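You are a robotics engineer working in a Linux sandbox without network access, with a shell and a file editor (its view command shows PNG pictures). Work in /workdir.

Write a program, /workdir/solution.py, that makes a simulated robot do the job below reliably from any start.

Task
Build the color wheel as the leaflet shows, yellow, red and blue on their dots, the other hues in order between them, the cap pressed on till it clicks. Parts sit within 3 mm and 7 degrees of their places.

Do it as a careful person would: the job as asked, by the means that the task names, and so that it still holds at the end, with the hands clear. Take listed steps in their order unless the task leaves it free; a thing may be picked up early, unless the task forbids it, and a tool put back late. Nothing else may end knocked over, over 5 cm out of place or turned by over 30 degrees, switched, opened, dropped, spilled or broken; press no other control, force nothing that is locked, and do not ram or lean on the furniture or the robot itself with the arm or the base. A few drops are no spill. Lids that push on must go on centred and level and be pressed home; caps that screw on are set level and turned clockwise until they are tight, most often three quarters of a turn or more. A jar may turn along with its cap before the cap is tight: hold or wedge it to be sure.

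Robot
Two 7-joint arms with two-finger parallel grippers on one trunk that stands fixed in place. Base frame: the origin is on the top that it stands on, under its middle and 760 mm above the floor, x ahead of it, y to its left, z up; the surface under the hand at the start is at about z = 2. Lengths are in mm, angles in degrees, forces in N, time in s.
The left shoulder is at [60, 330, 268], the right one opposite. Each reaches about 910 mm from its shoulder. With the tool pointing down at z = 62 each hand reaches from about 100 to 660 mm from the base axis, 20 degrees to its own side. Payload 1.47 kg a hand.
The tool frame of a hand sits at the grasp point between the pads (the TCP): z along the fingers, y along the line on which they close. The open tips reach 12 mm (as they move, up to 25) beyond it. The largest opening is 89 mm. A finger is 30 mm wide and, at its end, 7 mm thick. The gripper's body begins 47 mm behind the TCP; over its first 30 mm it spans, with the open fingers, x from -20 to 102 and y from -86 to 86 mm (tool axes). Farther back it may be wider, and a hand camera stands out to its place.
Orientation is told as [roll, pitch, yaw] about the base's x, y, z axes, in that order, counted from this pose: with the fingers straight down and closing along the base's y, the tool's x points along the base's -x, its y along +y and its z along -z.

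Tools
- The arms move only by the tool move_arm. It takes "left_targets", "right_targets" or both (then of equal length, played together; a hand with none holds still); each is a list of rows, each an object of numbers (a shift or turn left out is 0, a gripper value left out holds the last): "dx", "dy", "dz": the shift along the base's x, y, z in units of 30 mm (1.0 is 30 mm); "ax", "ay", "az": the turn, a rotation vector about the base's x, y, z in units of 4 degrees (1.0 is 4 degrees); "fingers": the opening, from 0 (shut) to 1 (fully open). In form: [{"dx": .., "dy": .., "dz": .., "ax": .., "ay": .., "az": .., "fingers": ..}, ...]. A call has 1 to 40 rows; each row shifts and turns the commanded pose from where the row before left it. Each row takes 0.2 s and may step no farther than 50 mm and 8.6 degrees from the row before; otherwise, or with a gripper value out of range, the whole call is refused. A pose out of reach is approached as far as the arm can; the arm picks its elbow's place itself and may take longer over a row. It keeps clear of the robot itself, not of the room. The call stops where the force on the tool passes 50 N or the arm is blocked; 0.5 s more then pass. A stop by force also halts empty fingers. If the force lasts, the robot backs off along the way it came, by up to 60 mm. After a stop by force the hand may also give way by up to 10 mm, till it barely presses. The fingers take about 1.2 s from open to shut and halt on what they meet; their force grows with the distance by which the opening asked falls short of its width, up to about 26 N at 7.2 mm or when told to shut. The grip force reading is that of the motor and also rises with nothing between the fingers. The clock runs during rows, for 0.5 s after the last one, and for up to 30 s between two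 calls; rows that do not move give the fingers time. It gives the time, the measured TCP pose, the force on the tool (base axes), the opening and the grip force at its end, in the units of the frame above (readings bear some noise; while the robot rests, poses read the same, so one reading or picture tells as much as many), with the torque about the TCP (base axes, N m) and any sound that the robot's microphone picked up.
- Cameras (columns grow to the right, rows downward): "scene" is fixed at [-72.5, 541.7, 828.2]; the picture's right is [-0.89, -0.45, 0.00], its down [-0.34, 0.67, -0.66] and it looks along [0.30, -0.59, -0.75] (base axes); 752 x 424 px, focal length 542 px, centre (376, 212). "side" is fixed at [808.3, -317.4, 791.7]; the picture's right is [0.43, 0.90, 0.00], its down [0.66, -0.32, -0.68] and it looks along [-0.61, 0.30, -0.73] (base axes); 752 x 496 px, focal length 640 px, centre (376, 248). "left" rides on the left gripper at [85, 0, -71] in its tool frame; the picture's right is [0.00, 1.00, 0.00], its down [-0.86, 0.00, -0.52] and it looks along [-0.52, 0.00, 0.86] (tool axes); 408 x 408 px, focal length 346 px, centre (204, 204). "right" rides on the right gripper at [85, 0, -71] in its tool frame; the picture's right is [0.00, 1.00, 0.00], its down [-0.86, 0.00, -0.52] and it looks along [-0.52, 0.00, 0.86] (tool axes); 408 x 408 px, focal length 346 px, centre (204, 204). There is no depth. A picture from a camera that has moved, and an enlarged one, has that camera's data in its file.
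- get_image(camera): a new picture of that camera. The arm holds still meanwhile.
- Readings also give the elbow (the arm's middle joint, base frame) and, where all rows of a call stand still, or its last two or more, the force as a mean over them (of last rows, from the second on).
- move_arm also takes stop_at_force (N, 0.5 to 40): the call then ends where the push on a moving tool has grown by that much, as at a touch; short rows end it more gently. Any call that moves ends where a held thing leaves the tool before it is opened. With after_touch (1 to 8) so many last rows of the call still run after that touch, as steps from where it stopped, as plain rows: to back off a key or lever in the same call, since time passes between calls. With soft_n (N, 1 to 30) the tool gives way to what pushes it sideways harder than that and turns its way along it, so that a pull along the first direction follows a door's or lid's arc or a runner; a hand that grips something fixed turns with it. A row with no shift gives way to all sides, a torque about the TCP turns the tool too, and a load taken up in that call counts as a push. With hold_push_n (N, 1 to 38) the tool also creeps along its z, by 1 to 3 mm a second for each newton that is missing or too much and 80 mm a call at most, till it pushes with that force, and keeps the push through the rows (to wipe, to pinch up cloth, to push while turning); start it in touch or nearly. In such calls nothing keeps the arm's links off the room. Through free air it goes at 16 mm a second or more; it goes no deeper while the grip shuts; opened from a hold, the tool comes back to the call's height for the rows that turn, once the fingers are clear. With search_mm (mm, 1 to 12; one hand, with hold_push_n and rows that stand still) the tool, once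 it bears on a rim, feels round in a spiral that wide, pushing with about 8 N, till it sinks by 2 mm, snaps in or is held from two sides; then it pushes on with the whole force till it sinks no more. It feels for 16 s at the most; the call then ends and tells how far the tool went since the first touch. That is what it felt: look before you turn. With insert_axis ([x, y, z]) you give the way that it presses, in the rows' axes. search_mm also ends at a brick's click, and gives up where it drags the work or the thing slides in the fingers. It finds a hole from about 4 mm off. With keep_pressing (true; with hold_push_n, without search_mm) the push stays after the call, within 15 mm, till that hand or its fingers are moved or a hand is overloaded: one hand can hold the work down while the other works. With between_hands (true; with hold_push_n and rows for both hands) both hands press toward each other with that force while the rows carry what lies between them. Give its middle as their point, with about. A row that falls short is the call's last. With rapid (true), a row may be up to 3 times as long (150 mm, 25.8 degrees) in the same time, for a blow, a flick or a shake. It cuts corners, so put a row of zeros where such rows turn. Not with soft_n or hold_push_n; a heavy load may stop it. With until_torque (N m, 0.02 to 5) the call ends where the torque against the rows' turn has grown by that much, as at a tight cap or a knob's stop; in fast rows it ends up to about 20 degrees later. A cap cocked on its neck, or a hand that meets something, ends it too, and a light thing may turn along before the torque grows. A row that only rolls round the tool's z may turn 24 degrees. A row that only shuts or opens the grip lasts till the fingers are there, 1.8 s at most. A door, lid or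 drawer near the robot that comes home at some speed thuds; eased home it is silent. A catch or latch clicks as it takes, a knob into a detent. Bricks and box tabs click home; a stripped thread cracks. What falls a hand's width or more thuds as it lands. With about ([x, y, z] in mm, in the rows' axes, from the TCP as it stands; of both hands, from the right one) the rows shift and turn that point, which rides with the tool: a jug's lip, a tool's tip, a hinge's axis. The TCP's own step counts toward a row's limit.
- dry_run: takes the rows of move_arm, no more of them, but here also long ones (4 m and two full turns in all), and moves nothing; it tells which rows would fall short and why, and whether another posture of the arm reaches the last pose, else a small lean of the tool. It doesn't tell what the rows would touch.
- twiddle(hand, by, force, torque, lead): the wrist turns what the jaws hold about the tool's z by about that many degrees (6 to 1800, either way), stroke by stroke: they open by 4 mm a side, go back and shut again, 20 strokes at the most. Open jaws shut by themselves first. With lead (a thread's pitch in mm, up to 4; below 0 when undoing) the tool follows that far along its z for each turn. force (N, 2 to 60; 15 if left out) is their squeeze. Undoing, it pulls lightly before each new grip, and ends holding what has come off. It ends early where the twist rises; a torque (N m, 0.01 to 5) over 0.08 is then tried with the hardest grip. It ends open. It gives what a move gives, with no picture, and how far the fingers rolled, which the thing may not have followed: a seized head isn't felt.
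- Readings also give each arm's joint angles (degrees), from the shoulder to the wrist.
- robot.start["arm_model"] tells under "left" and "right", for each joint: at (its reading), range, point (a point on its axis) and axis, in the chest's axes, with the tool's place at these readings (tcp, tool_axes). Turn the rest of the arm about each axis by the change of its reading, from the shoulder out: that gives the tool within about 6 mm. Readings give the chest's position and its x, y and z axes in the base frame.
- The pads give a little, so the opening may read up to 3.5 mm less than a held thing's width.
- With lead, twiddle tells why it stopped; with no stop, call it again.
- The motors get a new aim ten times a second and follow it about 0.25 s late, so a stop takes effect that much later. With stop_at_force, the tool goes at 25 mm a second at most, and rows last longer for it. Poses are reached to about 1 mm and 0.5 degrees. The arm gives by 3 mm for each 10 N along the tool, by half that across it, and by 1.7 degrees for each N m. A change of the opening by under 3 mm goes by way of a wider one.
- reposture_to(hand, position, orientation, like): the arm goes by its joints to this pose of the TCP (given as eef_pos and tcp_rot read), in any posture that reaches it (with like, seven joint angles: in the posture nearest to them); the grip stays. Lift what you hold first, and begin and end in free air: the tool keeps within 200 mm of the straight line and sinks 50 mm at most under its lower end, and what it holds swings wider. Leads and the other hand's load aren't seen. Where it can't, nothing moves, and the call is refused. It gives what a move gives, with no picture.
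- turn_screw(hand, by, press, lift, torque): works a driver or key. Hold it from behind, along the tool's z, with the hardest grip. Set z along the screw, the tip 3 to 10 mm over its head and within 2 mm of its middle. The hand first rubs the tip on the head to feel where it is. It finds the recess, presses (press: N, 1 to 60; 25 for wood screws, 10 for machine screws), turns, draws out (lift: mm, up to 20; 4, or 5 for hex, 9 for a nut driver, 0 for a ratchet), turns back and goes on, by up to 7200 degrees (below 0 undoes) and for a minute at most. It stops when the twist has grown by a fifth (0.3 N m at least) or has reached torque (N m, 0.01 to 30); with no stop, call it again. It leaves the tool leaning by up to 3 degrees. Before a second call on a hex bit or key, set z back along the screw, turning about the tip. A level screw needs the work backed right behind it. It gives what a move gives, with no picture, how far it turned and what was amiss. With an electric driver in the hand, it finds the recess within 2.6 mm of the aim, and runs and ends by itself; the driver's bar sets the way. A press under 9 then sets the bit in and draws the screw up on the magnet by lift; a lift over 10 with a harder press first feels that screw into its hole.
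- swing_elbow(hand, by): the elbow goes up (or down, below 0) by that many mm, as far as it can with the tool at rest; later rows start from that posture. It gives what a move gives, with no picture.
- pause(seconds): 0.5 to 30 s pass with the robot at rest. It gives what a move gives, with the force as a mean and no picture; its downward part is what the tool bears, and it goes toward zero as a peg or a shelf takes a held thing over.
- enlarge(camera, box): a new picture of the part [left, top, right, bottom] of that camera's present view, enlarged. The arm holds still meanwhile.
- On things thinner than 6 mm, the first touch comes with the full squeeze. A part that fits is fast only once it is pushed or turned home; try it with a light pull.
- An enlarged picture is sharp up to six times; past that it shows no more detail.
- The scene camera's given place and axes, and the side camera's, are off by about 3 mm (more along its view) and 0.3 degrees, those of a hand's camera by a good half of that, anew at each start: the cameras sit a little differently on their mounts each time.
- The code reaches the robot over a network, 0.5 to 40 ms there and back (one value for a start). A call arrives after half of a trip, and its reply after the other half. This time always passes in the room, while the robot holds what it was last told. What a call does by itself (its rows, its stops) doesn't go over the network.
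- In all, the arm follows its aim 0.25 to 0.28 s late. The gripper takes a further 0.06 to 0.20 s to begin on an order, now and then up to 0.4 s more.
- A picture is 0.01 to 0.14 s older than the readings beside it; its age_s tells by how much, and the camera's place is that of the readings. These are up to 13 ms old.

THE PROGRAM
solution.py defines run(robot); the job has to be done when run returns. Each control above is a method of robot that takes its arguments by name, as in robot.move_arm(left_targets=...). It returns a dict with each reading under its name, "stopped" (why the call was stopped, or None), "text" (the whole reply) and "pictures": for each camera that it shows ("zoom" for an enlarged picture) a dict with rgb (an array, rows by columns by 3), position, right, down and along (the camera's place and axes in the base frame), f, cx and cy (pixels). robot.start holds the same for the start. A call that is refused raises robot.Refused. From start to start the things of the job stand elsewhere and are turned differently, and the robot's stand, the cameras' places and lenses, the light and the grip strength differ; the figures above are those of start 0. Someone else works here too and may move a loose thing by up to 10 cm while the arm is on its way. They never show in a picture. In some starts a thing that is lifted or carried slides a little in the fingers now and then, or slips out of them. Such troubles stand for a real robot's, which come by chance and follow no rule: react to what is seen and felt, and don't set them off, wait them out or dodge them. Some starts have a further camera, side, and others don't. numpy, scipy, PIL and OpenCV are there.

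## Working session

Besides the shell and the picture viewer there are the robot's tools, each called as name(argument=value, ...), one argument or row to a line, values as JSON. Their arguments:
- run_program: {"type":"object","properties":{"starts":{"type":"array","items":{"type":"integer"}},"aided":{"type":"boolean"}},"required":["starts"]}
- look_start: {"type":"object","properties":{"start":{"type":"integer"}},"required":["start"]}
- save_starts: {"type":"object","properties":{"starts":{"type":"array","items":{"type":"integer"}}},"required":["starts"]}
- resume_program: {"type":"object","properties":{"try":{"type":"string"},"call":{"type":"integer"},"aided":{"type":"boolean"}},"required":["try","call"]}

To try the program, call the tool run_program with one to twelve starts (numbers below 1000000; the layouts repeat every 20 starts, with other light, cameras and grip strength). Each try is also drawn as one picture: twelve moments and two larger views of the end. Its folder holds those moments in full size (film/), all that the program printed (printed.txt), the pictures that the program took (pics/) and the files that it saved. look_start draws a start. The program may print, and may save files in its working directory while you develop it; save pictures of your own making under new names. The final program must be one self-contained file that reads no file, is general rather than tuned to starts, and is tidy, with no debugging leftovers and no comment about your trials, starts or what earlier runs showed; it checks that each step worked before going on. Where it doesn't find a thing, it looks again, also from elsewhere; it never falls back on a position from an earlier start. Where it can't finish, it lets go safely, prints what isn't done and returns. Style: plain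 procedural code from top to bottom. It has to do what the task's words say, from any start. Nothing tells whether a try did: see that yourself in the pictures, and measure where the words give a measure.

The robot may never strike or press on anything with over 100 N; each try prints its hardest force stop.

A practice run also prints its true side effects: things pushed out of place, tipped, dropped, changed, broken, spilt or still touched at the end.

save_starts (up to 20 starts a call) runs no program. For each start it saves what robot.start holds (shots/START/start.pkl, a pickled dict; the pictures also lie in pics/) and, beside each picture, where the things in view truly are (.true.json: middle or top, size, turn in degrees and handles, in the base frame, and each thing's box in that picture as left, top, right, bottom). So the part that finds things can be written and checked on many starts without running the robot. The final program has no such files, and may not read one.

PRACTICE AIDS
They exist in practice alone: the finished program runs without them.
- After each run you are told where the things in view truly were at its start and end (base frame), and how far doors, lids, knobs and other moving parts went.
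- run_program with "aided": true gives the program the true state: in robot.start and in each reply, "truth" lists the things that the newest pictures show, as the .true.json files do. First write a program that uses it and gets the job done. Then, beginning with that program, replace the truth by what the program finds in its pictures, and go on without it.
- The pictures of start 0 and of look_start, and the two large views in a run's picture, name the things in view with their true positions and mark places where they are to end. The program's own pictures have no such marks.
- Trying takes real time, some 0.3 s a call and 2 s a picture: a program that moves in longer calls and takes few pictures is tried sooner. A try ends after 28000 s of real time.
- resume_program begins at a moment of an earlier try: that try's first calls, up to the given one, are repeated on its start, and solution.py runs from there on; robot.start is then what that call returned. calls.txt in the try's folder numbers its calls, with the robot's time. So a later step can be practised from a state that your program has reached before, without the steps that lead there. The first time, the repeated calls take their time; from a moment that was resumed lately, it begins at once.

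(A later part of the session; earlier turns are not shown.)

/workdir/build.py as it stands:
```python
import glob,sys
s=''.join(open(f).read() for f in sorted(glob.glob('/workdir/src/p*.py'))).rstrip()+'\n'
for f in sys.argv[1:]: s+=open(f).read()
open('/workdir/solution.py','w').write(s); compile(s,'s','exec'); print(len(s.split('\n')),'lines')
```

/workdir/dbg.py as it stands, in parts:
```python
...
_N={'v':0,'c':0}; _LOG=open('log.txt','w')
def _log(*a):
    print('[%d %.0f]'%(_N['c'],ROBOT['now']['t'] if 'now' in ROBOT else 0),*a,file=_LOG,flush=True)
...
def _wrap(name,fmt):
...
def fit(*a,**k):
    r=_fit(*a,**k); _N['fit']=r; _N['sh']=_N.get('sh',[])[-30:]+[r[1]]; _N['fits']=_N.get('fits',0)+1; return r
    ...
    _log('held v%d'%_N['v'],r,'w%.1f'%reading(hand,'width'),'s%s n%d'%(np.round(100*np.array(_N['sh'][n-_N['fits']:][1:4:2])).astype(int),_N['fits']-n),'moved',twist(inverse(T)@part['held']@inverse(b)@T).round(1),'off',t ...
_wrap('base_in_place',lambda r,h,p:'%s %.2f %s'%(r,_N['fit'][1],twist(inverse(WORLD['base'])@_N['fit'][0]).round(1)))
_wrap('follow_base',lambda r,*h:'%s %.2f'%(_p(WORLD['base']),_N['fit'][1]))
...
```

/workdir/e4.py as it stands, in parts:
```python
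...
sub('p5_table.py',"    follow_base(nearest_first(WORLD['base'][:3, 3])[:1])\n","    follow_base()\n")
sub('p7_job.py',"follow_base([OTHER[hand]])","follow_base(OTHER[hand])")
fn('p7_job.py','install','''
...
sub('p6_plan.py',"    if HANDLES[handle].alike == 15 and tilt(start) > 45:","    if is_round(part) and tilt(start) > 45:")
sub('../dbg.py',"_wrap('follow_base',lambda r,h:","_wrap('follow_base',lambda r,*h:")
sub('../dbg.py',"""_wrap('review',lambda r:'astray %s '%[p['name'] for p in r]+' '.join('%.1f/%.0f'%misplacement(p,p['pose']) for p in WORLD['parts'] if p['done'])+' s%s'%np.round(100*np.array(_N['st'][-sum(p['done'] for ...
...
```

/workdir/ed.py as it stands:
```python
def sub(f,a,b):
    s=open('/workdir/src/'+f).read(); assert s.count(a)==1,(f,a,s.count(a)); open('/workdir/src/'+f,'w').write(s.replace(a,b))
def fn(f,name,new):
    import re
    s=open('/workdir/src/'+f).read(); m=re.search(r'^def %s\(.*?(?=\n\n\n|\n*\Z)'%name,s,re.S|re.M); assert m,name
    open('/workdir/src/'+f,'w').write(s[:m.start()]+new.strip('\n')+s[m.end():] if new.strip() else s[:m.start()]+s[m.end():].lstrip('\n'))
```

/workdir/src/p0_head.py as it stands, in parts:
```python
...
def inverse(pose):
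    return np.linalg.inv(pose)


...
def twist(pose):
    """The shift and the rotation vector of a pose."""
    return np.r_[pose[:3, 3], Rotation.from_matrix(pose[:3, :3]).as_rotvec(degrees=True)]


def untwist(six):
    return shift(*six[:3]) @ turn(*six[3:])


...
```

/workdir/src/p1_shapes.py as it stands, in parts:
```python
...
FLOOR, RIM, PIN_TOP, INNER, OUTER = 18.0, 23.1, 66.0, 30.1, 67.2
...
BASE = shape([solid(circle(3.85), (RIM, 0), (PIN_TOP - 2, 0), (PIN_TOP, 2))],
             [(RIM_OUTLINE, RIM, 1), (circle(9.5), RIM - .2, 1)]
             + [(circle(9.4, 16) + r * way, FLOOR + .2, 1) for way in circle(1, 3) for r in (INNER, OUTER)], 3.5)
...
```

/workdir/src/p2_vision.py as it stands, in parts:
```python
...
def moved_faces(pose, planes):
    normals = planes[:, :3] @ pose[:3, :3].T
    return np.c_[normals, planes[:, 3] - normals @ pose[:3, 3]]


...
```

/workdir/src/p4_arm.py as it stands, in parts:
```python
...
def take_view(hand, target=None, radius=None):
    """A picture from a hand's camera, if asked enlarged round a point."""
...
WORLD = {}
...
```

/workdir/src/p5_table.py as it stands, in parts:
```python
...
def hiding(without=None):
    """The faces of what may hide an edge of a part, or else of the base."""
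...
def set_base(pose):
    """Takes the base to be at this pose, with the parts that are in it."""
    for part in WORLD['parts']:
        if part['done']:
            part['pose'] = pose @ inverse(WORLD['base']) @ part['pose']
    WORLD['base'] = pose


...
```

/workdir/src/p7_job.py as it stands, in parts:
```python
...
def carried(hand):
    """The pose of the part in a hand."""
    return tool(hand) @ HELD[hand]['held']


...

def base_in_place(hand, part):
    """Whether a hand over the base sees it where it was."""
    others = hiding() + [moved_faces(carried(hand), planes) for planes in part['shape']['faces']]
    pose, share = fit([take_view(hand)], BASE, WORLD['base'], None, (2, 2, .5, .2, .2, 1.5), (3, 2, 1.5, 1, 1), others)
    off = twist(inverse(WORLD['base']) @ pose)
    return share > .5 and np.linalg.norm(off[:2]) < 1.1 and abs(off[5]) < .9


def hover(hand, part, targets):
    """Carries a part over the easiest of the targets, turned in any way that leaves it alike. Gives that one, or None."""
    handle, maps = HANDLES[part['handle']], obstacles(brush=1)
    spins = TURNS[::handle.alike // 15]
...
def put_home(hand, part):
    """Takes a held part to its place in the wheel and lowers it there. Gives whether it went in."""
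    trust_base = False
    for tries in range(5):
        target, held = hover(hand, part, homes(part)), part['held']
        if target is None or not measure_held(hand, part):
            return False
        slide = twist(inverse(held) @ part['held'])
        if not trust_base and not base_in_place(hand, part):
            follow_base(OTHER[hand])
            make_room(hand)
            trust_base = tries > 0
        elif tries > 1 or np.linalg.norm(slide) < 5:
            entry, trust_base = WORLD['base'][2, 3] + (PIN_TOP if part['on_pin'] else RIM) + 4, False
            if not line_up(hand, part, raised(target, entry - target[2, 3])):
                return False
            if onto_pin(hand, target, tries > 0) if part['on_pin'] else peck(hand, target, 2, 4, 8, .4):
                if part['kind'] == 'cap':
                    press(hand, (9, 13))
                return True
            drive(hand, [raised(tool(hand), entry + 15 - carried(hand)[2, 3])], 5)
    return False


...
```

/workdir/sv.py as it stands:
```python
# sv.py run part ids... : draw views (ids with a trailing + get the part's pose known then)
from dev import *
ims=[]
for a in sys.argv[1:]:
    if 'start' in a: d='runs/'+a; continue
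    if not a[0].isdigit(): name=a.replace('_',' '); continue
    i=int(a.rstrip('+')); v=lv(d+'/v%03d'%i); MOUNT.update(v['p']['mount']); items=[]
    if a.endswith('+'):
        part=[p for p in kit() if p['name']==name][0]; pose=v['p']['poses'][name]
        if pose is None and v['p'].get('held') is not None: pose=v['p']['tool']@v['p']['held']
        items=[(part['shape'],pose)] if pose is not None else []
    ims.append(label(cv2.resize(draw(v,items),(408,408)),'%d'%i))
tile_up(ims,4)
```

```bash
cd /workdir; python - <<'EOF'
from ed import *
fn('p7_job.py','base_in_place','''
def base_in_place(hand, part):
    """Whether a hand over the base sees it about where it was. If so, the place that it sees there is taken over."""
    others = hiding() + [moved_faces(carried(hand), planes) for planes in part['shape']['faces']]
    pose, share = fit([take_view(hand)], BASE, WORLD['base'], None, (2, 2, .5, .2, .2, 1.5), (3, 2, 1.5, 1, 1), others)
    off = twist(inverse(WORLD['base']) @ pose)
    in_place = share > .5 and np.linalg.norm(off[:2]) < 1.4 and abs(off[5]) < .9
    if in_place:
        set_base(WORLD['base'] @ untwist(off * (.9, .9, 0, 0, 0, .9)))
    return in_place
''')
sub('p7_job.py',"        slide = twist(inverse(held) @ part['held'])\n","        slide, on_base = twist(inverse(held) @ part['held']), inverse(WORLD['base']) @ target\n")
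sub('p7_job.py',"            entry, trust_base = WORLD['base'][2, 3] + (PIN_TOP if part['on_pin'] else RIM) + 4, False\n",
"            target, trust_base = WORLD['base'] @ on_base, False\n            entry = WORLD['base'][2, 3] + (PIN_TOP if part['on_pin'] else RIM) + 4\n")
sub('../dbg.py',"""_wrap('base_in_place',lambda r,h,p:'%s %.2f %s'%(r,_N['fit'][1],twist(inverse(WORLD['base'])@_N['fit'][0]).round(1)))""",
"""_bip=base_in_place
def base_in_place(h,p):
    b=WORLD['base']; r=_bip(h,p); _log('base_in_place','%s %.2f %s'%(r,_N['fit'][1],twist(inverse(b)@_N['fit'][0]).round(1))); return r""")
EOF
python build.py dbg.py
cat > chk.py <<'EOF'
# chk.py run: first-try rate of the pocket placements
import glob,sys,re,numpy as np
for run in sys.argv[1:]:
    n=[]
    for d in glob.glob('runs/%s_*'%run):
        k=0
        for l in open(d+'/log.txt'):
            w=l.split('] ',1)[1]
            if w.startswith('lower'): k+=1
            if w.startswith('put_aside'): k=0
            if w.startswith('install') and k: n.append(k); k=0
    print(run,len(n),np.bincount(n)[1:])
EOF
python chk.py 030 031; ls runs/031_start120 | grep -v pkl; cat runs/031_start120/printed.txt | head -5
```

```text
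1761 lines
030 217 [166  32  11   4   1   1   1   0   0   0   0   0   1]
031 216 [158  34  16   6   1   0   0   0   0   0   0   0   0   0   0   0   0   0
   0   1]
calls.txt
film
film.png
log.txt
pics
printed.txt
solution.py
The color wheel is built.
```

run_program(
  starts=[132,133,134,135,136,137,138,139,140,141,142,143],
)

```text
start 132: the program ran to its end; ended at 1242 s after 865 calls; force stops 0; side effects: none; picture: runs/032_start132/film.png
truly, at the start (base frame, mm): color wheel base middle [267.0, 2.0, 35.0], turned -90.0 degrees; yellow tile middle [267.0, 266.0, 23.0], turned -90.0 degrees; amber tile middle [325.0, 211.0, 21.0], turned -98.0 degrees; orange tile middle [209.0, 321.0, 23.0], turned 90.0 degrees; vermilion tile middle [325.0, 375.0, 21.0], turned -80.0 degrees; red tile middle [209.0, 211.0, 23.0], turned -105.0 degrees; magenta tile middle [325.0, 321.0, 21.0], turned -105.0 degrees; violet tile middle [165.0, 377.0, 18.0], turned -174.0 degrees; indigo tile middle [267.0, 321.0, 21.0], turned -98.0 degrees; blue tile middle [325.0, 265.0, 23.0], turned 80.0 degrees; teal tile middle [209.0, 265.0, 21.0], turned -80.0 degrees; green tile middle [267.0, 211.0, 23.0], turned 90.0 degrees; lime tile middle [267.0, 375.0, 21.0], turned 80.0 degrees; yellow center piece middle [265.0, -213.0, 23.0], turned -90.0 degrees; red center piece middle [325.0, -148.0, 21.0], turned -79.0 degrees; blue center piece middle [207.0, -213.0, 23.0], turned -90.0 degrees
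truly, at the end (base frame, mm): color wheel base middle [269.0, 1.0, 35.0], turned -90.0 degrees; yellow tile middle [336.0, 2.0, 33.0], turned -90.0 degrees; amber tile middle [327.0, -32.0, 31.0], turned -119.0 degrees; orange tile middle [302.0, -56.0, 33.0], turned -150.0 degrees; vermilion tile middle [269.0, -65.0, 31.0], turned 180.0 degrees; red tile middle [236.0, -57.0, 33.0], turned 150.0 degrees; magenta tile middle [211.0, -32.0, 31.0], turned 120.0 degrees; violet tile middle [202.0, 2.0, 33.0], turned 90.0 degrees; indigo tile middle [211.0, 34.0, 31.0], turned 60.0 degrees; blue tile middle [236.0, 59.0, 33.0], turned 31.0 degrees; teal tile middle [269.0, 68.0, 31.0], turned 0.0 degrees; green tile middle [303.0, 59.0, 33.0], turned -30.0 degrees; lime tile middle [327.0, 34.0, 31.0], turned -60.0 degrees; yellow center piece middle [299.0, 1.0, 33.0], turned -90.0 degrees; red center piece middle [254.0, -25.0, 33.0], turned 150.0 degrees; blue center piece middle [254.0, 27.0, 33.0], turned 30.0 degrees
The color wheel is built.

start 133: the program ran to its end; ended at 1286 s after 859 calls; force stops 0; side effects: none; picture: runs/032_start133/film.png
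truly, at the start (base frame, mm): color wheel base middle [222.0, 22.0, 34.0], turned 97.0 degrees; yellow tile middle [267.0, 265.0, 23.0], turned -90.0 degrees; amber tile middle [332.0, 186.0, 21.0], turned -127.0 degrees; orange tile middle [179.0, 327.0, 23.0], turned -178.0 degrees; vermilion tile middle [334.0, 389.0, 21.0], turned 18.0 degrees; red tile middle [209.0, 211.0, 23.0], turned -105.0 degrees; magenta tile middle [325.0, 321.0, 21.0], turned -105.0 degrees; violet tile middle [182.0, 414.0, 20.0], turned 154.0 degrees; indigo tile middle [267.0, 321.0, 21.0], turned -98.0 degrees; blue tile middle [325.0, 265.0, 23.0], turned 80.0 degrees; teal tile middle [209.0, 265.0, 21.0], turned -80.0 degrees; green tile middle [267.0, 210.0, 23.0], turned 90.0 degrees; lime tile middle [267.0, 375.0, 21.0], turned 80.0 degrees; yellow center piece middle [262.0, -199.0, 23.0], turned -91.0 degrees; red center piece middle [320.0, -200.0, 23.0], turned -91.0 degrees; blue center piece middle [167.0, -198.0, 20.0], turned -86.0 degrees
truly, at the end (base frame, mm): color wheel base middle [222.0, 22.0, 34.0], turned 97.0 degrees; yellow tile middle [156.0, 14.0, 30.0], turned 97.0 degrees; amber tile middle [160.0, 49.0, 29.0], turned 67.0 degrees; orange tile middle [181.0, 76.0, 31.0], turned 38.0 degrees; vermilion tile middle [214.0, 89.0, 30.0], turned 7.0 degrees; red tile middle [247.0, 83.0, 32.0], turned -23.0 degrees; magenta tile middle [275.0, 62.0, 31.0], turned -53.0 degrees; violet tile middle [288.0, 31.0, 33.0], turned -83.0 degrees; indigo tile middle [283.0, -4.0, 31.0], turned -113.0 degrees; blue tile middle [262.0, -31.0, 32.0], turned -143.0 degrees; teal tile middle [230.0, -44.0, 30.0], turned -173.0 degrees; green tile middle [195.0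, -40.0, 31.0], turned 157.0 degrees; lime tile middle [168.0, -18.0, 29.0], turned 127.0 degrees; yellow center piece middle [192.0, 19.0, 31.0], turned 97.0 degrees; red center piece middle [233.0, 50.0, 32.0], turned -23.0 degrees; blue center piece middle [239.0, -2.0, 32.0], turned -143.0 degrees
The color wheel is built.

start 134: the program ran to its end; ended at 1433 s after 938 calls; force stops 0; side effects: none; picture: runs/032_start134/film.png
truly, at the start (base frame, mm): color wheel base middle [220.0, -60.0, 34.0], turned 70.0 degrees; yellow tile middle [267.0, 165.0, 23.0], turned -90.0 degrees; amber tile middle [325.0, 110.0, 21.0], turned -98.0 degrees; orange tile middle [209.0, 220.0, 23.0], turned 90.0 degrees; vermilion tile middle [325.0, 275.0, 21.0], turned -80.0 degrees; red tile middle [209.0, 110.0, 23.0], turned -105.0 degrees; magenta tile middle [325.0, 220.0, 21.0], turned -105.0 degrees; violet tile middle [162.0, 280.0, 18.0], turned 104.0 degrees; indigo tile middle [267.0, 220.0, 21.0], turned -98.0 degrees; blue tile middle [325.0, 165.0, 23.0], turned 80.0 degrees; teal tile middle [209.0, 165.0, 21.0], turned -80.0 degrees; green tile middle [267.0, 110.0, 23.0], turned 90.0 degrees; lime tile middle [267.0, 316.0, 17.0], turned 118.0 degrees; yellow center piece middle [262.0, -274.0, 23.0], turned 92.0 degrees; red center piece middle [328.0, -240.0, 20.0], turned -92.0 degrees; blue center piece middle [169.0, -304.0, 21.0], turned 140.0 degrees
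truly, at the end (base frame, mm): color wheel base middle [220.0, -60.0, 34.0], turned 69.0 degrees; yellow tile middle [157.0, -37.0, 30.0], turned 69.0 degrees; amber tile middle [178.0, -9.0, 29.0], turned 40.0 degrees; orange tile middle [209.0, 6.0, 31.0], turned 9.0 degrees; vermilion tile middle [243.0, 3.0, 30.0], turned -20.0 degrees; red tile middle [271.0, -18.0, 32.0], turned -50.0 degrees; magenta tile middle [286.0, -50.0, 31.0], turned -81.0 degrees; violet tile middle [283.0, -84.0, 33.0], turned -110.0 degrees; indigo tile middle [263.0, -112.0, 31.0], turned -140.0 degrees; blue tile middle [231.0, -126.0, 32.0], turned -170.0 degrees; teal tile middle [197.0, -123.0, 30.0], turned 160.0 degrees; green tile middle [168.0, -103.0, 31.0], turned 130.0 degrees; lime tile middle [154.0, -71.0, 29.0], turned 100.0 degrees; yellow center piece middle [192.0, -50.0, 31.0], turned 69.0 degrees; red center piece middle [243.0, -41.0, 32.0], turned -50.0 degrees; blue center piece middle [225.0, -89.0, 32.0], turned -171.0 degrees
The color wheel is built.

start 135: the program ran to its end; ended at 1212 s after 833 calls; force stops 0; side effects: none; picture: runs/032_start135/film.png
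truly, at the start (base frame, mm): color wheel base middle [267.0, 60.0, 35.0], turned -90.0 degrees; yellow tile middle [267.0, 315.0, 23.0], turned -90.0 degrees; amber tile middle [339.0, 251.0, 21.0], turned 119.0 degrees; orange tile middle [209.0, 370.0, 23.0], turned 90.0 degrees; vermilion tile middle [325.0, 425.0, 21.0], turned -80.0 degrees; red tile middle [183.0, 219.0, 19.0], turned -53.0 degrees; magenta tile middle [325.0, 370.0, 21.0], turned -105.0 degrees; violet tile middle [189.0, 438.0, 23.0], turned -42.0 degrees; indigo tile middle [267.0, 370.0, 21.0], turned -98.0 degrees; blue tile middle [325.0, 315.0, 23.0], turned 80.0 degrees; teal tile middle [209.0, 315.0, 21.0], turned -80.0 degrees; green tile middle [267.0, 260.0, 23.0], turned 90.0 degrees; lime tile middle [259.0, 461.0, 19.0], turned 39.0 degrees; yellow center piece middle [265.0, -163.0, 23.0], turned -90.0 degrees; red center piece middle [303.0, -80.0, 15.0], turned 17.0 degrees; blue center piece middle [207.0, -163.0, 23.0], turned -90.0 degrees
truly, at the end (base frame, mm): color wheel base middle [267.0, 61.0, 35.0], turned -90.0 degrees; yellow tile middle [335.0, 61.0, 33.0], turned -90.0 degrees; amber tile middle [325.0, 27.0, 31.0], turned -120.0 degrees; orange tile middle [301.0, 2.0, 33.0], turned -151.0 degrees; vermilion tile middle [267.0, -6.0, 31.0], turned 180.0 degrees; red tile middle [233.0, 3.0, 33.0], turned 150.0 degrees; magenta tile middle [209.0, 27.0, 31.0], turned 120.0 degrees; violet tile middle [200.0, 61.0, 33.0], turned 90.0 degrees; indigo tile middle [210.0, 94.0, 31.0], turned 60.0 degrees; blue tile middle [234.0, 118.0, 33.0], turned 30.0 degrees; teal tile middle [267.0, 127.0, 31.0], turned 0.0 degrees; green tile middle [300.0,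 118.0, 33.0], turned -30.0 degrees; lime tile middle [325.0, 94.0, 31.0], turned -60.0 degrees; yellow center piece middle [298.0, 61.0, 33.0], turned -89.0 degrees; red center piece middle [252.0, 35.0, 33.0], turned 150.0 degrees; blue center piece middle [253.0, 87.0, 33.0], turned 30.0 degrees
The color wheel is built.

start 136: the program ran to its end; ended at 1157 s after 778 calls; force stops 0; side effects: none; picture: runs/032_start136/film.png
truly, at the start (base frame, mm): color wheel base middle [233.0, -7.0, 35.0], turned 162.0 degrees; yellow tile middle [267.0, 265.0, 23.0], turned -90.0 degrees; amber tile middle [338.0, 195.0, 21.0], turned 19.0 degrees; orange tile middle [209.0, 320.0, 23.0], turned 90.0 degrees; vermilion tile middle [325.0, 375.0, 21.0], turned -80.0 degrees; red tile middle [209.0, 210.0, 23.0], turned -105.0 degrees; magenta tile middle [325.0, 320.0, 21.0], turned -105.0 degrees; violet tile middle [209.0, 375.0, 23.0], turned -90.0 degrees; indigo tile middle [267.0, 320.0, 21.0], turned -98.0 degrees; blue tile middle [325.0, 265.0, 23.0], turned 80.0 degrees; teal tile middle [209.0, 265.0, 21.0], turned -80.0 degrees; green tile middle [267.0, 210.0, 23.0], turned 90.0 degrees; lime tile middle [268.0, 383.0, 21.0], turned 83.0 degrees; yellow center piece middle [265.0, -213.0, 23.0], turned -90.0 degrees; red center piece middle [323.0, -213.0, 23.0], turned -90.0 degrees; blue center piece middle [165.0, -183.0, 19.0], turned -124.0 degrees
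truly, at the end (base frame, mm): color wheel base middle [233.0, -7.0, 35.0], turned 161.0 degrees; yellow tile middle [212.0, -70.0, 33.0], turned 161.0 degrees; amber tile middle [183.0, -51.0, 31.0], turned 132.0 degrees; orange tile middle [168.0, -20.0, 32.0], turned 101.0 degrees; vermilion tile middle [170.0, 15.0, 31.0], turned 71.0 degrees; red tile middle [189.0, 44.0, 33.0], turned 42.0 degrees; magenta tile middle [220.0, 59.0, 31.0], turned 11.0 degrees; violet tile middle [255.0, 57.0, 33.0], turned -19.0 degrees; indigo tile middle [283.0, 37.0, 31.0], turned -49.0 degrees; blue tile middle [299.0, 6.0, 33.0], turned -78.0 degrees; teal tile middle [297.0, -28.0, 31.0], turned -109.0 degrees; green tile middle [277.0, -57.0, 33.0], turned -138.0 degrees; lime tile middle [247.0, -72.0, 31.0], turned -169.0 degrees; yellow center piece middle [224.0, -35.0, 33.0], turned 162.0 degrees; red center piece middle [214.0, 16.0, 33.0], turned 41.0 degrees; blue center piece middle [263.0, -1.0, 33.0], turned -79.0 degrees
The color wheel is built.

start 137: the program ran to its end; ended at 1367 s after 838 calls; force stops 0; side effects: none; picture: runs/032_start137/film.png
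truly, at the start (base frame, mm): color wheel base middle [268.0, -194.0, 35.0], turned -89.0 degrees; yellow tile middle [267.0, 66.0, 23.0], turned -90.0 degrees; amber tile middle [363.0, -31.0, 18.0], turned -107.0 degrees; orange tile middle [209.0, 121.0, 23.0], turned 90.0 degrees; vermilion tile middle [331.0, 192.0, 21.0], turned -96.0 degrees; red tile middle [185.0, -35.0, 17.0], turned -81.0 degrees; magenta tile middle [342.0, 125.0, 21.0], turned 96.0 degrees; violet tile middle [162.0, 182.0, 18.0], turned 75.0 degrees; indigo tile middle [267.0, 121.0, 21.0], turned -98.0 degrees; blue tile middle [325.0, 65.0, 23.0], turned 80.0 degrees; teal tile middle [208.0, 23.0, 21.0], turned -9.0 degrees; green tile middle [290.0, -28.0, 20.0], turned 33.0 degrees; lime tile middle [267.0, 175.0, 21.0], turned 80.0 degrees; yellow center piece middle [268.0, -346.0, 20.0], turned -88.0 degrees; red center piece middle [316.0, -435.0, 23.0], turned 179.0 degrees; blue center piece middle [207.0, -413.0, 23.0], turned -90.0 degrees
truly, at the end (base frame, mm): color wheel base middle [267.0, -194.0, 35.0], turned -89.0 degrees; yellow tile middle [335.0, -193.0, 33.0], turned -89.0 degrees; amber tile middle [366.0, -50.0, 13.0], turned -124.0 degrees; orange tile middle [301.0, -251.0, 33.0], turned -149.0 degrees; vermilion tile middle [269.0, -260.0, 31.0], turned -180.0 degrees; red tile middle [235.0, -252.0, 33.0], turned 151.0 degrees; magenta tile middle [210.0, -228.0, 31.0], turned 121.0 degrees; violet tile middle [200.0, -195.0, 33.0], turned 91.0 degrees; indigo tile middle [209.0, -161.0, 31.0], turned 61.0 degrees; blue tile middle [233.0, -136.0, 33.0], turned 31.0 degrees; teal tile middle [266.0, -127.0, 31.0], turned 2.0 degrees; green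 tile middle [301.0, -135.0, 33.0], turned -29.0 degrees; lime tile middle [325.0, -159.0, 31.0], turned -59.0 degrees; yellow center piece middle [297.0, -193.0, 33.0], turned -89.0 degrees; red center piece middle [253.0, -220.0, 33.0], turned 151.0 degrees; blue center piece middle [252.0, -168.0, 33.0], turned 31.0 degrees
Stopped: the amber tile could not be put in its place.
Not done: amber tile, collar, pointer, cap.

start 138: the program ran to its end; ended at 1240 s after 817 calls; force stops 0; side effects: none; picture: runs/032_start138/film.png
truly, at the start (base frame, mm): color wheel base middle [222.0, -6.0, 34.0], turned 158.0 degrees; yellow tile middle [267.0, 265.0, 23.0], turned -90.0 degrees; amber tile middle [320.0, 201.0, 21.0], turned -15.0 degrees; orange tile middle [209.0, 320.0, 23.0], turned 90.0 degrees; vermilion tile middle [325.0, 375.0, 21.0], turned -80.0 degrees; red tile middle [202.0, 181.0, 23.0], turned -100.0 degrees; magenta tile middle [325.0, 320.0, 21.0], turned -105.0 degrees; violet tile middle [181.0, 416.0, 19.0], turned -7.0 degrees; indigo tile middle [267.0, 320.0, 21.0], turned -98.0 degrees; blue tile middle [325.0, 265.0, 23.0], turned 80.0 degrees; teal tile middle [167.0, 241.0, 17.0], turned -89.0 degrees; green tile middle [267.0, 210.0, 23.0], turned 90.0 degrees; lime tile middle [267.0, 375.0, 21.0], turned 80.0 degrees; yellow center piece middle [265.0, -213.0, 23.0], turned -90.0 degrees; red center piece middle [323.0, -213.0, 23.0], turned -90.0 degrees; blue center piece middle [207.0, -213.0, 23.0], turned -90.0 degrees
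truly, at the end (base frame, mm): color wheel base middle [222.0, -5.0, 34.0], turned 158.0 degrees; yellow tile middle [197.0, -68.0, 32.0], turned 158.0 degrees; amber tile middle [169.0, -46.0, 30.0], turned 128.0 degrees; orange tile middle [156.0, -14.0, 31.0], turned 98.0 degrees; vermilion tile middle [160.0, 21.0, 29.0], turned 67.0 degrees; red tile middle [181.0, 48.0, 31.0], turned 37.0 degrees; magenta tile middle [213.0, 61.0, 30.0], turned 8.0 degrees; violet tile middle [247.0, 57.0, 32.0], turned -22.0 degrees; indigo tile middle [275.0, 35.0, 31.0], turned -53.0 degrees; blue tile middle [288.0, 3.0, 33.0], turned -83.0 degrees; teal tile middle [284.0, -31.0, 31.0], turned -112.0 degrees; green tile middle [263.0, -58.0, 33.0], turned -142.0 degrees; lime tile middle [230.0, -71.0, 31.0], turned -173.0 degrees; yellow center piece middle [210.0, -32.0, 32.0], turned 158.0 degrees; red center piece middle [203.0, 19.0, 31.0], turned 38.0 degrees; blue center piece middle [251.0, -1.0, 32.0], turned -83.0 degrees
The color wheel is built.

start 139: the program ran to its end; ended at 1334 s after 879 calls; force stops 0; side effects: none; picture: runs/032_start139/film.png
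truly, at the start (base frame, mm): color wheel base middle [234.0, -73.0, 34.0], turned 87.0 degrees; yellow tile middle [267.0, 165.0, 23.0], turned -90.0 degrees; amber tile middle [328.0, 94.0, 21.0], turned 87.0 degrees; orange tile middle [165.0, 211.0, 18.0], turned -112.0 degrees; vermilion tile middle [325.0, 275.0, 21.0], turned -80.0 degrees; red tile middle [204.0, 90.0, 23.0], turned 0.0 degrees; magenta tile middle [325.0, 220.0, 21.0], turned -105.0 degrees; violet tile middle [206.0, 293.0, 23.0], turned 26.0 degrees; indigo tile middle [267.0, 220.0, 21.0], turned -98.0 degrees; blue tile middle [325.0, 165.0, 23.0], turned 80.0 degrees; teal tile middle [217.0, 143.0, 21.0], turned 175.0 degrees; green tile middle [267.0, 110.0, 23.0], turned 90.0 degrees; lime tile middle [267.0, 275.0, 21.0], turned 80.0 degrees; yellow center piece middle [268.0, -309.0, 23.0], turned -90.0 degrees; red center piece middle [326.0, -309.0, 23.0], turned -90.0 degrees; blue center piece middle [210.0, -309.0, 23.0], turned -90.0 degrees
truly, at the end (base frame, mm): color wheel base middle [234.0, -74.0, 34.0], turned 87.0 degrees; yellow tile middle [167.0, -70.0, 30.0], turned 87.0 degrees; amber tile middle [177.0, -37.0, 29.0], turned 57.0 degrees; orange tile middle [204.0, -15.0, 31.0], turned 27.0 degrees; vermilion tile middle [237.0, -8.0, 30.0], turned -3.0 degrees; red tile middle [270.0, -18.0, 32.0], turned -33.0 degrees; magenta tile middle [294.0, -44.0, 31.0], turned -63.0 degrees; violet tile middle [300.0, -78.0, 33.0], turned -93.0 degrees; indigo tile middle [290.0, -110.0, 31.0], turned -124.0 degrees; blue tile middle [264.0, -134.0, 32.0], turned -153.0 degrees; teal tile middle [230.0, -141.0, 30.0], turned 176.0 degrees; green tile middle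 [197.0, -130.0, 31.0], turned 147.0 degrees; lime tile middle [174.0, -104.0, 29.0], turned 116.0 degrees; yellow center piece middle [204.0, -73.0, 31.0], turned 87.0 degrees; red center piece middle [250.0, -49.0, 32.0], turned -33.0 degrees; blue center piece middle [247.0, -101.0, 32.0], turned -154.0 degrees
The color wheel is built.

start 140: the program ran to its end; ended at 1409 s after 924 calls; force stops 0; side effects: none; picture: runs/032_start140/film.png
truly, at the start (base frame, mm): color wheel base middle [222.0, -59.0, 34.0], turned 90.0 degrees; yellow tile middle [267.0, 165.0, 23.0], turned -90.0 degrees; amber tile middle [325.0, 111.0, 21.0], turned -98.0 degrees; orange tile middle [209.0, 220.0, 23.0], turned 90.0 degrees; vermilion tile middle [331.0, 318.0, 17.0], turned 116.0 degrees; red tile middle [190.0, 85.0, 23.0], turned -52.0 degrees; magenta tile middle [340.0, 219.0, 21.0], turned 173.0 degrees; violet tile middle [209.0, 275.0, 23.0], turned -90.0 degrees; indigo tile middle [267.0, 221.0, 21.0], turned -98.0 degrees; blue tile middle [325.0, 165.0, 23.0], turned 80.0 degrees; teal tile middle [209.0, 165.0, 21.0], turned -80.0 degrees; green tile middle [266.0, 73.0, 21.0], turned 126.0 degrees; lime tile middle [267.0, 275.0, 21.0], turned 80.0 degrees; yellow center piece middle [265.0, -313.0, 23.0], turned -90.0 degrees; red center piece middle [323.0, -313.0, 23.0], turned -90.0 degrees; blue center piece middle [202.0, -367.0, 23.0], turned 71.0 degrees
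truly, at the end (base frame, mm): color wheel base middle [222.0, -59.0, 34.0], turned 91.0 degrees; yellow tile middle [155.0, -60.0, 30.0], turned 91.0 degrees; amber tile middle [164.0, -26.0, 29.0], turned 61.0 degrees; orange tile middle [188.0, -2.0, 31.0], turned 31.0 degrees; vermilion tile middle [221.0, 8.0, 30.0], turned 1.0 degrees; red tile middle [255.0, -1.0, 32.0], turned -29.0 degrees; magenta tile middle [280.0, -24.0, 31.0], turned -59.0 degrees; violet tile middle [289.0, -58.0, 33.0], turned -89.0 degrees; indigo tile middle [280.0, -91.0, 31.0], turned -119.0 degrees; blue tile middle [256.0, -116.0, 32.0], turned -149.0 degrees; teal tile middle [224.0, -126.0, 30.0], turned -180.0 degrees; green tile middle [189.0, -117.0, 31.0], turned 151.0 degrees; lime tile middle [165.0, -93.0, 29.0], turned 121.0 degrees; yellow center piece middle [192.0, -59.0, 31.0], turned 91.0 degrees; red center piece middle [237.0, -33.0, 32.0], turned -29.0 degrees; blue center piece middle [237.0, -85.0, 32.0], turned -149.0 degrees
The color wheel is built.

start 141: the program ran to its end; ended at 1181 s after 786 calls; force stops 0; side effects: none; picture: runs/032_start141/film.png
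truly, at the start (base frame, mm): color wheel base middle [220.0, -19.0, 34.0], turned 102.0 degrees; yellow tile middle [267.0, 265.0, 23.0], turned -90.0 degrees; amber tile middle [325.0, 210.0, 21.0], turned -98.0 degrees; orange tile middle [209.0, 320.0, 23.0], turned 90.0 degrees; vermilion tile middle [336.0, 414.0, 19.0], turned 46.0 degrees; red tile middle [198.0, 207.0, 23.0], turned -109.0 degrees; magenta tile middle [333.0, 355.0, 21.0], turned -2.0 degrees; violet tile middle [198.0, 416.0, 20.0], turned -42.0 degrees; indigo tile middle [267.0, 320.0, 21.0], turned -98.0 degrees; blue tile middle [325.0, 265.0, 23.0], turned 80.0 degrees; teal tile middle [209.0, 265.0, 21.0], turned -80.0 degrees; green tile middle [264.0, 183.0, 23.0], turned -20.0 degrees; lime tile middle [267.0, 375.0, 21.0], turned 80.0 degrees; yellow center piece middle [265.0, -213.0, 23.0], turned -90.0 degrees; red center piece middle [323.0, -213.0, 23.0], turned -90.0 degrees; blue center piece middle [170.0, -232.0, 21.0], turned -47.0 degrees
truly, at the end (base frame, mm): color wheel base middle [219.0, -19.0, 34.0], turned 102.0 degrees; yellow tile middle [154.0, -32.0, 30.0], turned 102.0 degrees; amber tile middle [156.0, 1.0, 29.0], turned 72.0 degrees; orange tile middle [175.0, 30.0, 31.0], turned 42.0 degrees; vermilion tile middle [205.0, 47.0, 30.0], turned 12.0 degrees; red tile middle [240.0, 45.0, 32.0], turned -18.0 degrees; magenta tile middle [269.0, 26.0, 31.0], turned -48.0 degrees; violet tile middle [285.0, -5.0, 33.0], turned -78.0 degrees; indigo tile middle [283.0, -39.0, 31.0], turned -108.0 degrees; blue tile middle [264.0, -69.0, 32.0], turned -137.0 degrees; teal tile middle [233.0, -84.0, 30.0], turned -168.0 degrees; green tile middle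 [198.0, -82.0, 31.0], turned 162.0 degrees; lime tile middle [170.0, -64.0, 29.0], turned 131.0 degrees; yellow center piece middle [190.0, -25.0, 31.0], turned 102.0 degrees; red center piece middle [229.0, 10.0, 32.0], turned -18.0 degrees; blue center piece middle [239.0, -41.0, 32.0], turned -138.0 degrees
The color wheel is built.

start 142: the program ran to its end; ended at 1159 s after 764 calls; force stops 0; side effects: none; picture: runs/032_start142/film.png
truly, at the start (base frame, mm): color wheel base middle [225.0, 35.0, 34.0], turned 179.0 degrees; yellow tile middle [267.0, 265.0, 23.0], turned -90.0 degrees; amber tile middle [356.0, 171.0, 18.0], turned 0.0 degrees; orange tile middle [209.0, 320.0, 23.0], turned 90.0 degrees; vermilion tile middle [325.0, 375.0, 21.0], turned -80.0 degrees; red tile middle [209.0, 210.0, 23.0], turned -105.0 degrees; magenta tile middle [325.0, 320.0, 21.0], turned -105.0 degrees; violet tile middle [209.0, 375.0, 23.0], turned -90.0 degrees; indigo tile middle [267.0, 320.0, 21.0], turned -98.0 degrees; blue tile middle [325.0, 265.0, 23.0], turned 80.0 degrees; teal tile middle [209.0, 265.0, 21.0], turned -80.0 degrees; green tile middle [267.0, 210.0, 23.0], turned 90.0 degrees; lime tile middle [267.0, 375.0, 21.0], turned 80.0 degrees; yellow center piece middle [266.0, -147.0, 21.0], turned -91.0 degrees; red center piece middle [315.0, -255.0, 23.0], turned 8.0 degrees; blue center piece middle [181.0, -161.0, 23.0], turned 57.0 degrees
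truly, at the end (base frame, mm): color wheel base middle [225.0, 35.0, 34.0], turned 179.0 degrees; yellow tile middle [223.0, -32.0, 32.0], turned 179.0 degrees; amber tile middle [190.0, -23.0, 30.0], turned 149.0 degrees; orange tile middle [167.0, 3.0, 31.0], turned 119.0 degrees; vermilion tile middle [158.0, 36.0, 29.0], turned 89.0 degrees; red tile middle [167.0, 69.0, 31.0], turned 59.0 degrees; magenta tile middle [193.0, 93.0, 30.0], turned 28.0 degrees; violet tile middle [226.0, 102.0, 32.0], turned -1.0 degrees; indigo tile middle [259.0, 92.0, 31.0], turned -32.0 degrees; blue tile middle [284.0, 67.0, 33.0], turned -61.0 degrees; teal tile middle [292.0, 32.0, 31.0], turned -92.0 degrees; green tile middle [282.0, 0.0, 33.0], turned -120.0 degrees; lime tile middle [257.0, -24.0, 31.0], turned -151.0 degrees; yellow center piece middle [224.0, 5.0, 32.0], turned 178.0 degrees; red center piece middle [200.0, 51.0, 31.0], turned 58.0 degrees; blue center piece middle [251.0, 49.0, 32.0], turned -62.0 degrees
The color wheel is built.

start 143: the program ran to its end; ended at 1117 s after 767 calls; force stops 0; side effects: none; picture: runs/032_start143/film.png
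truly, at the start (base frame, mm): color wheel base middle [267.0, 60.0, 35.0], turned -90.0 degrees; yellow tile middle [267.0, 315.0, 23.0], turned -90.0 degrees; amber tile middle [325.0, 260.0, 21.0], turned -98.0 degrees; orange tile middle [209.0, 370.0, 23.0], turned 90.0 degrees; vermilion tile middle [337.0, 445.0, 21.0], turned 172.0 degrees; red tile middle [163.0, 223.0, 17.0], turned -131.0 degrees; magenta tile middle [325.0, 370.0, 21.0], turned -105.0 degrees; violet tile middle [209.0, 425.0, 23.0], turned -90.0 degrees; indigo tile middle [267.0, 370.0, 21.0], turned -98.0 degrees; blue tile middle [325.0, 315.0, 23.0], turned 80.0 degrees; teal tile middle [202.0, 295.0, 21.0], turned 79.0 degrees; green tile middle [267.0, 260.0, 23.0], turned 90.0 degrees; lime tile middle [267.0, 456.0, 21.0], turned -138.0 degrees; yellow center piece middle [265.0, -163.0, 23.0], turned -90.0 degrees; red center piece middle [323.0, -163.0, 23.0], turned -90.0 degrees; blue center piece middle [207.0, -163.0, 23.0], turned -90.0 degrees
truly, at the end (base frame, mm): color wheel base middle [267.0, 60.0, 35.0], turned -90.0 degrees; yellow tile middle [334.0, 60.0, 33.0], turned -90.0 degrees; amber tile middle [325.0, 27.0, 31.0], turned -120.0 degrees; orange tile middle [300.0, 2.0, 33.0], turned -151.0 degrees; vermilion tile middle [267.0, -7.0, 31.0], turned -180.0 degrees; red tile middle [234.0, 2.0, 33.0], turned 150.0 degrees; magenta tile middle [209.0, 27.0, 31.0], turned 120.0 degrees; violet tile middle [200.0, 60.0, 33.0], turned 90.0 degrees; indigo tile middle [210.0, 93.0, 31.0], turned 60.0 degrees; blue tile middle [233.0, 118.0, 33.0], turned 30.0 degrees; teal tile middle [267.0, 126.0, 31.0], turned 0.0 degrees; green tile middle [300.0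, 118.0, 33.0], turned -30.0 degrees; lime tile middle [325.0, 93.0, 31.0], turned -60.0 degrees; yellow center piece middle [297.0, 60.0, 33.0], turned -90.0 degrees; red center piece middle [252.0, 35.0, 33.0], turned 150.0 degrees; blue center piece middle [252.0, 86.0, 33.0], turned 30.0 degrees
The color wheel is built.
```

```bash
cd /workdir; python an2.py 032 170 | grep -v 'review astray'; python chk.py 032; awk '/inspect amber tile/{c++} c>=1' runs/032_start137/log.txt | grep -v '] look' | head -50 | cut -c1-170
```

```text
== 032_start132 860 1236 The color wheel is built. 
   yellow tile @314: i93 P MISSw0.2 i88 i88 P .h91
   violet tile @430: i84 P>rest .PUT_ASIDE i80 P .h89
   orange tile @473: i93 P !ref .h94
   teal tile @549: i90 P !ref .h72
   pointer @812: i85 P BASE?0.84 FOLLOW_BASE .h83
== 032_start133 856 1279 The color wheel is built. 
   yellow tile @308: i91 P MISSw0.0 i91 i91 P .h93
   green tile @420: i93 P !reposture_to stopped (left hand): the held thing left the tool; the  UNSEEN(v77,w0.0) PUT_ASIDE i8 i89 i89 P !reposture_to stopped (left hand):
   violet tile @461: i81 P SLID(v101 2 -0 2 1 0 8) .h88
   indigo tile @617: i90 P .NOTHOME46 FOLLOW_BASE h79
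== 032_start134 934 1426 The color wheel is built. 
   blue center piece @128: i86 P>rest .PUT_ASIDE i94 P .h79
   green tile @386: i93 P !reposture_to stopped (left hand): the held thing left the tool; the  UNSEEN(v77,w0.0) PUT_ASIDE i8 i93 i93 P .h88
   violet tile @454: i86 P>rest .PUT_ASIDE i92 P .h87
   lime tile @534: i81 P SLID(v117 -0 0 4 1 -1 0) .h76
   magenta tile @688: i82 P .........PECK ...h76
   collar @850: i74 P>rest !ref .PUT_ASIDE i78 P .h85
== 032_start135 828 1206 The color wheel is built. 
   red tile @272: i74 P !ref ..h78
   yellow tile @310: i88 P SLID(v66 -0 -0 3 1 -0 -2) .h84
   violet tile @387: i91 P SLID(v85 0 1 -0 -1 0 -9) ..h90
   indigo tile @537: i89 P !ref ..h81
   collar @739: i70 P>rest .PUT_ASIDE i75 P .h82
== 032_start136 775 1150 The color wheel is built. 
== 032_start137 835 1354 Stopped: the amber tile could not be put in its place. Not done: amber tile, collar, point
   yellow center piece @204: i83 P !move_arm stopped in row 1 (right hand): the held thing left the tool UNSEEN(v40,w0.0) PUT_ASIDE i81 P .h84
   yellow tile @324: i90 P SLID(v70 -0 -0 -0 -0 0 10) .h86
   vermilion tile @648: i89 P SLID(v140 1 -0 5 1 2 0) .h75
   missing [] (33.2s): i74 Pplate>rest PUT_ASIDE i83 P>rest i81 P>rest i83 P>rest FOLLOW_BASE
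   missing [] (38.2s): RESURVEY i88 P>rest i89 P>rest i87 P>rest i87 P>rest FOLLOW_BASE
   END: RESURVEY i86 P>rest i88 P>rest i87 P>rest i86 P>rest
== 032_start138 814 1234 The color wheel is built. 
   teal tile @529: i82 P>rest .PUT_ASIDE i88 P MISSw0.1 i86 i86 P .h82
== 032_start139 876 1328 The color wheel is built. 
   orange tile @442: i81 P>rest .PUT_ASIDE i86 P BASE?0.92 FOLLOW_BASE .h86
   magenta tile @617: i90 P BASE?0.71 FOLLOW_BASE SLID(v142 0 0 3 0 -0 -0) ...h75
   collar @776: i69 P HOVER .PUT_ASIDE i77 P ..h91
== 032_start140 921 1403 The color wheel is built. 
   orange tile @415: i92 P SLID(v93 2 0 2 1 0 2) .h90
   missing [] (25.4s): i90 P MISSw0.0 i17 i9 FOLLOW_BASE
   lime tile @539: RESURVEY i81 P .h82
   vermilion tile @729: i80 P !reposture_to stopped (left hand): the held thing left the tool; the  UNSEEN(v158,w0.0) PUT_ASIDE i17 i90 i90 P .h83
== 032_start141 783 1176 The color wheel is built. 
== 032_start142 760 1150 The color wheel is built. 
   violet tile @386: i82 P !ref ..h88
== 032_start143 763 1110 The color wheel is built. 
   indigo tile @516: i89 P !ref ..h83
032 212 [162  40   5   4   0   0   0   0   0   0   0   1]
[654 950] inspect amber tile 0.74 [359.  -29.6   8.2] y-16.8 t24.2 mid [363.4 -30.9  18.4] v[150, 151]  (2.9s)
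[654 950] locate amber tile 199.4 mm 24.3 deg  (2.9s)
[654 950] plan amber tile right PLATE lean 6 pitch 30 c[-1.  0. 12.] rest [251.8  47.9  15.7] y-106.8 t24.2 (4.1s)
[658 960] support 0.81 v[152] [359.  -29.7   8.1] y-16.8 t23.6 
[662 968] take_hold True w31.8 
[667 975] put_aside [357.8 -30.3  91.5] y-16.8 t23.6 
[674 982] inspect amber tile 0.83 [365.5 -50.8   2.2] y-33.3 t0.0 mid [365.5 -50.8  13.3] v[153, 154]  (1.1s)
[674 982] locate amber tile 180.3 mm 4.3 deg  (1.1s)
[674 982] plan NONE (8.6s)
[680 1002] inspect amber tile 0.81 [365.6 -50.3   2.3] y-33.4 t0.0 mid [365.5 -50.3  13.4] v[155, 156]  
[680 1002] locate amber tile 180.8 mm 4.4 deg  
[680 1002] plan NONE (11.5s)
[686 1024] inspect amber tile 0.83 [365.4 -50.2   2.5] y-33.4 t0.0 mid [365.4 -50.2  13.6] v[157, 158]  
[686 1024] locate amber tile 180.9 mm 4.3 deg  
[686 1024] plan NONE (10.0s)
[695 1048] follow_base [ 267.5 -193.6    2. ] y0.9 t0.1 0.84 (1.6s)
[735 1099] note_parts missing [] (33.2s)
[735 1099] resurvey  (37.2s)
[741 1137] inspect amber tile 0.88 [365.5 -50.3   2.1] y-33.4 t0.1 mid [365.5 -50.3  13.2] v[174, 175]  
[741 1137] locate amber tile 181.2 mm 4.3 deg  
[741 1137] plan NONE (7.5s)
[747 1155] inspect amber tile 0.89 [365.2 -50.5   2.6] y-33.5 t0.0 mid [365.2 -50.5  13.8] v[176, 177]  
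[747 1155] locate amber tile 180.9 mm 4.4 deg  
[747 1155] plan NONE (7.3s)
[753 1173] inspect amber tile 0.87 [365.3 -50.7   2.4] y-33.5 t0.0 mid [365.3 -50.7  13.5] v[178, 179]  
[753 1173] locate amber tile 180.8 mm 4.4 deg  
[753 1173] plan NONE (6.3s)
[759 1190] inspect amber tile 0.87 [365.5 -50.6   2.8] y-33.4 t0.0 mid [365.5 -50.6  13.9] v[180, 181]  
[759 1190] locate amber tile 180.9 mm 4.3 deg  
[759 1190] plan NONE (6.2s)
[771 1213] follow_base [ 267.4 -193.8    1.9] y1.0 t0.1 0.87 
[811 1262] note_parts missing [] (38.2s)
[811 1262] resurvey  (40.7s)
[817 1301] inspect amber tile 0.86 [365.2 -50.6   2.8] y-33.5 t0.0 mid [365.2 -50.6  13.9] v[197, 198]  
[817 1301] locate amber tile 181.0 mm 4.4 deg  
[817 1301] plan NONE (7.2s)
[823 1318] inspect amber tile 0.88 [365.2 -50.5   2.7] y-33.5 t0.0 mid [365.2 -50.5  13.9] v[199, 200]  
[823 1318] locate amber tile 181.1 mm 4.4 deg  
[823 1318] plan NONE (7.3s)
[829 1336] inspect amber tile 0.87 [365.3 -50.6   2.6] y-33.6 t0.0 mid [365.3 -50.6  13.8] v[201, 202]  
[829 1336] locate amber tile 181.0 mm 4.5 deg  
[829 1336] plan NONE (7.3s)
[835 1354] inspect amber tile 0.86 [365.3 -50.6   2.6] y-33.4 t0.0 mid [365.3 -50.6  13.7] v[203, 204]  
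[835 1354] locate amber tile 181.0 mm 4.4 deg  
[835 1354] plan NONE (7.4s)
```

```bash
cd /workdir; sed -n 660,668p runs/032_start137/calls.txt | cut -c1-220; python sv.py 032_start137 amber_tile 150 151 152+ 153 154 155+ 156+ 161; grep 'map_room' runs/032_start137/log.txt
```

```text
660 963.2 s move_arm
661 966.2 s move_arm
662 967.7 s move_arm
663 969.0 s move_arm
664 970.6 s move_arm
665 971.9 s move_arm
666 973.2 s move_arm
667 974.8 s move_arm
668 976.8 s move_arm
[43 54] map_room trays ['[ 267.8 -473.1   10. ] y-0.0 t0.0', '[265.5  91.6  10. ] y-0.2 t0.0'] (2.1s)
[66 89] map_room trays ['[ 267.5 -473.1   10. ] y0.1 t0.0', '[266.9  92.8  10. ] y0.0 t0.0'] (2.3s)
```

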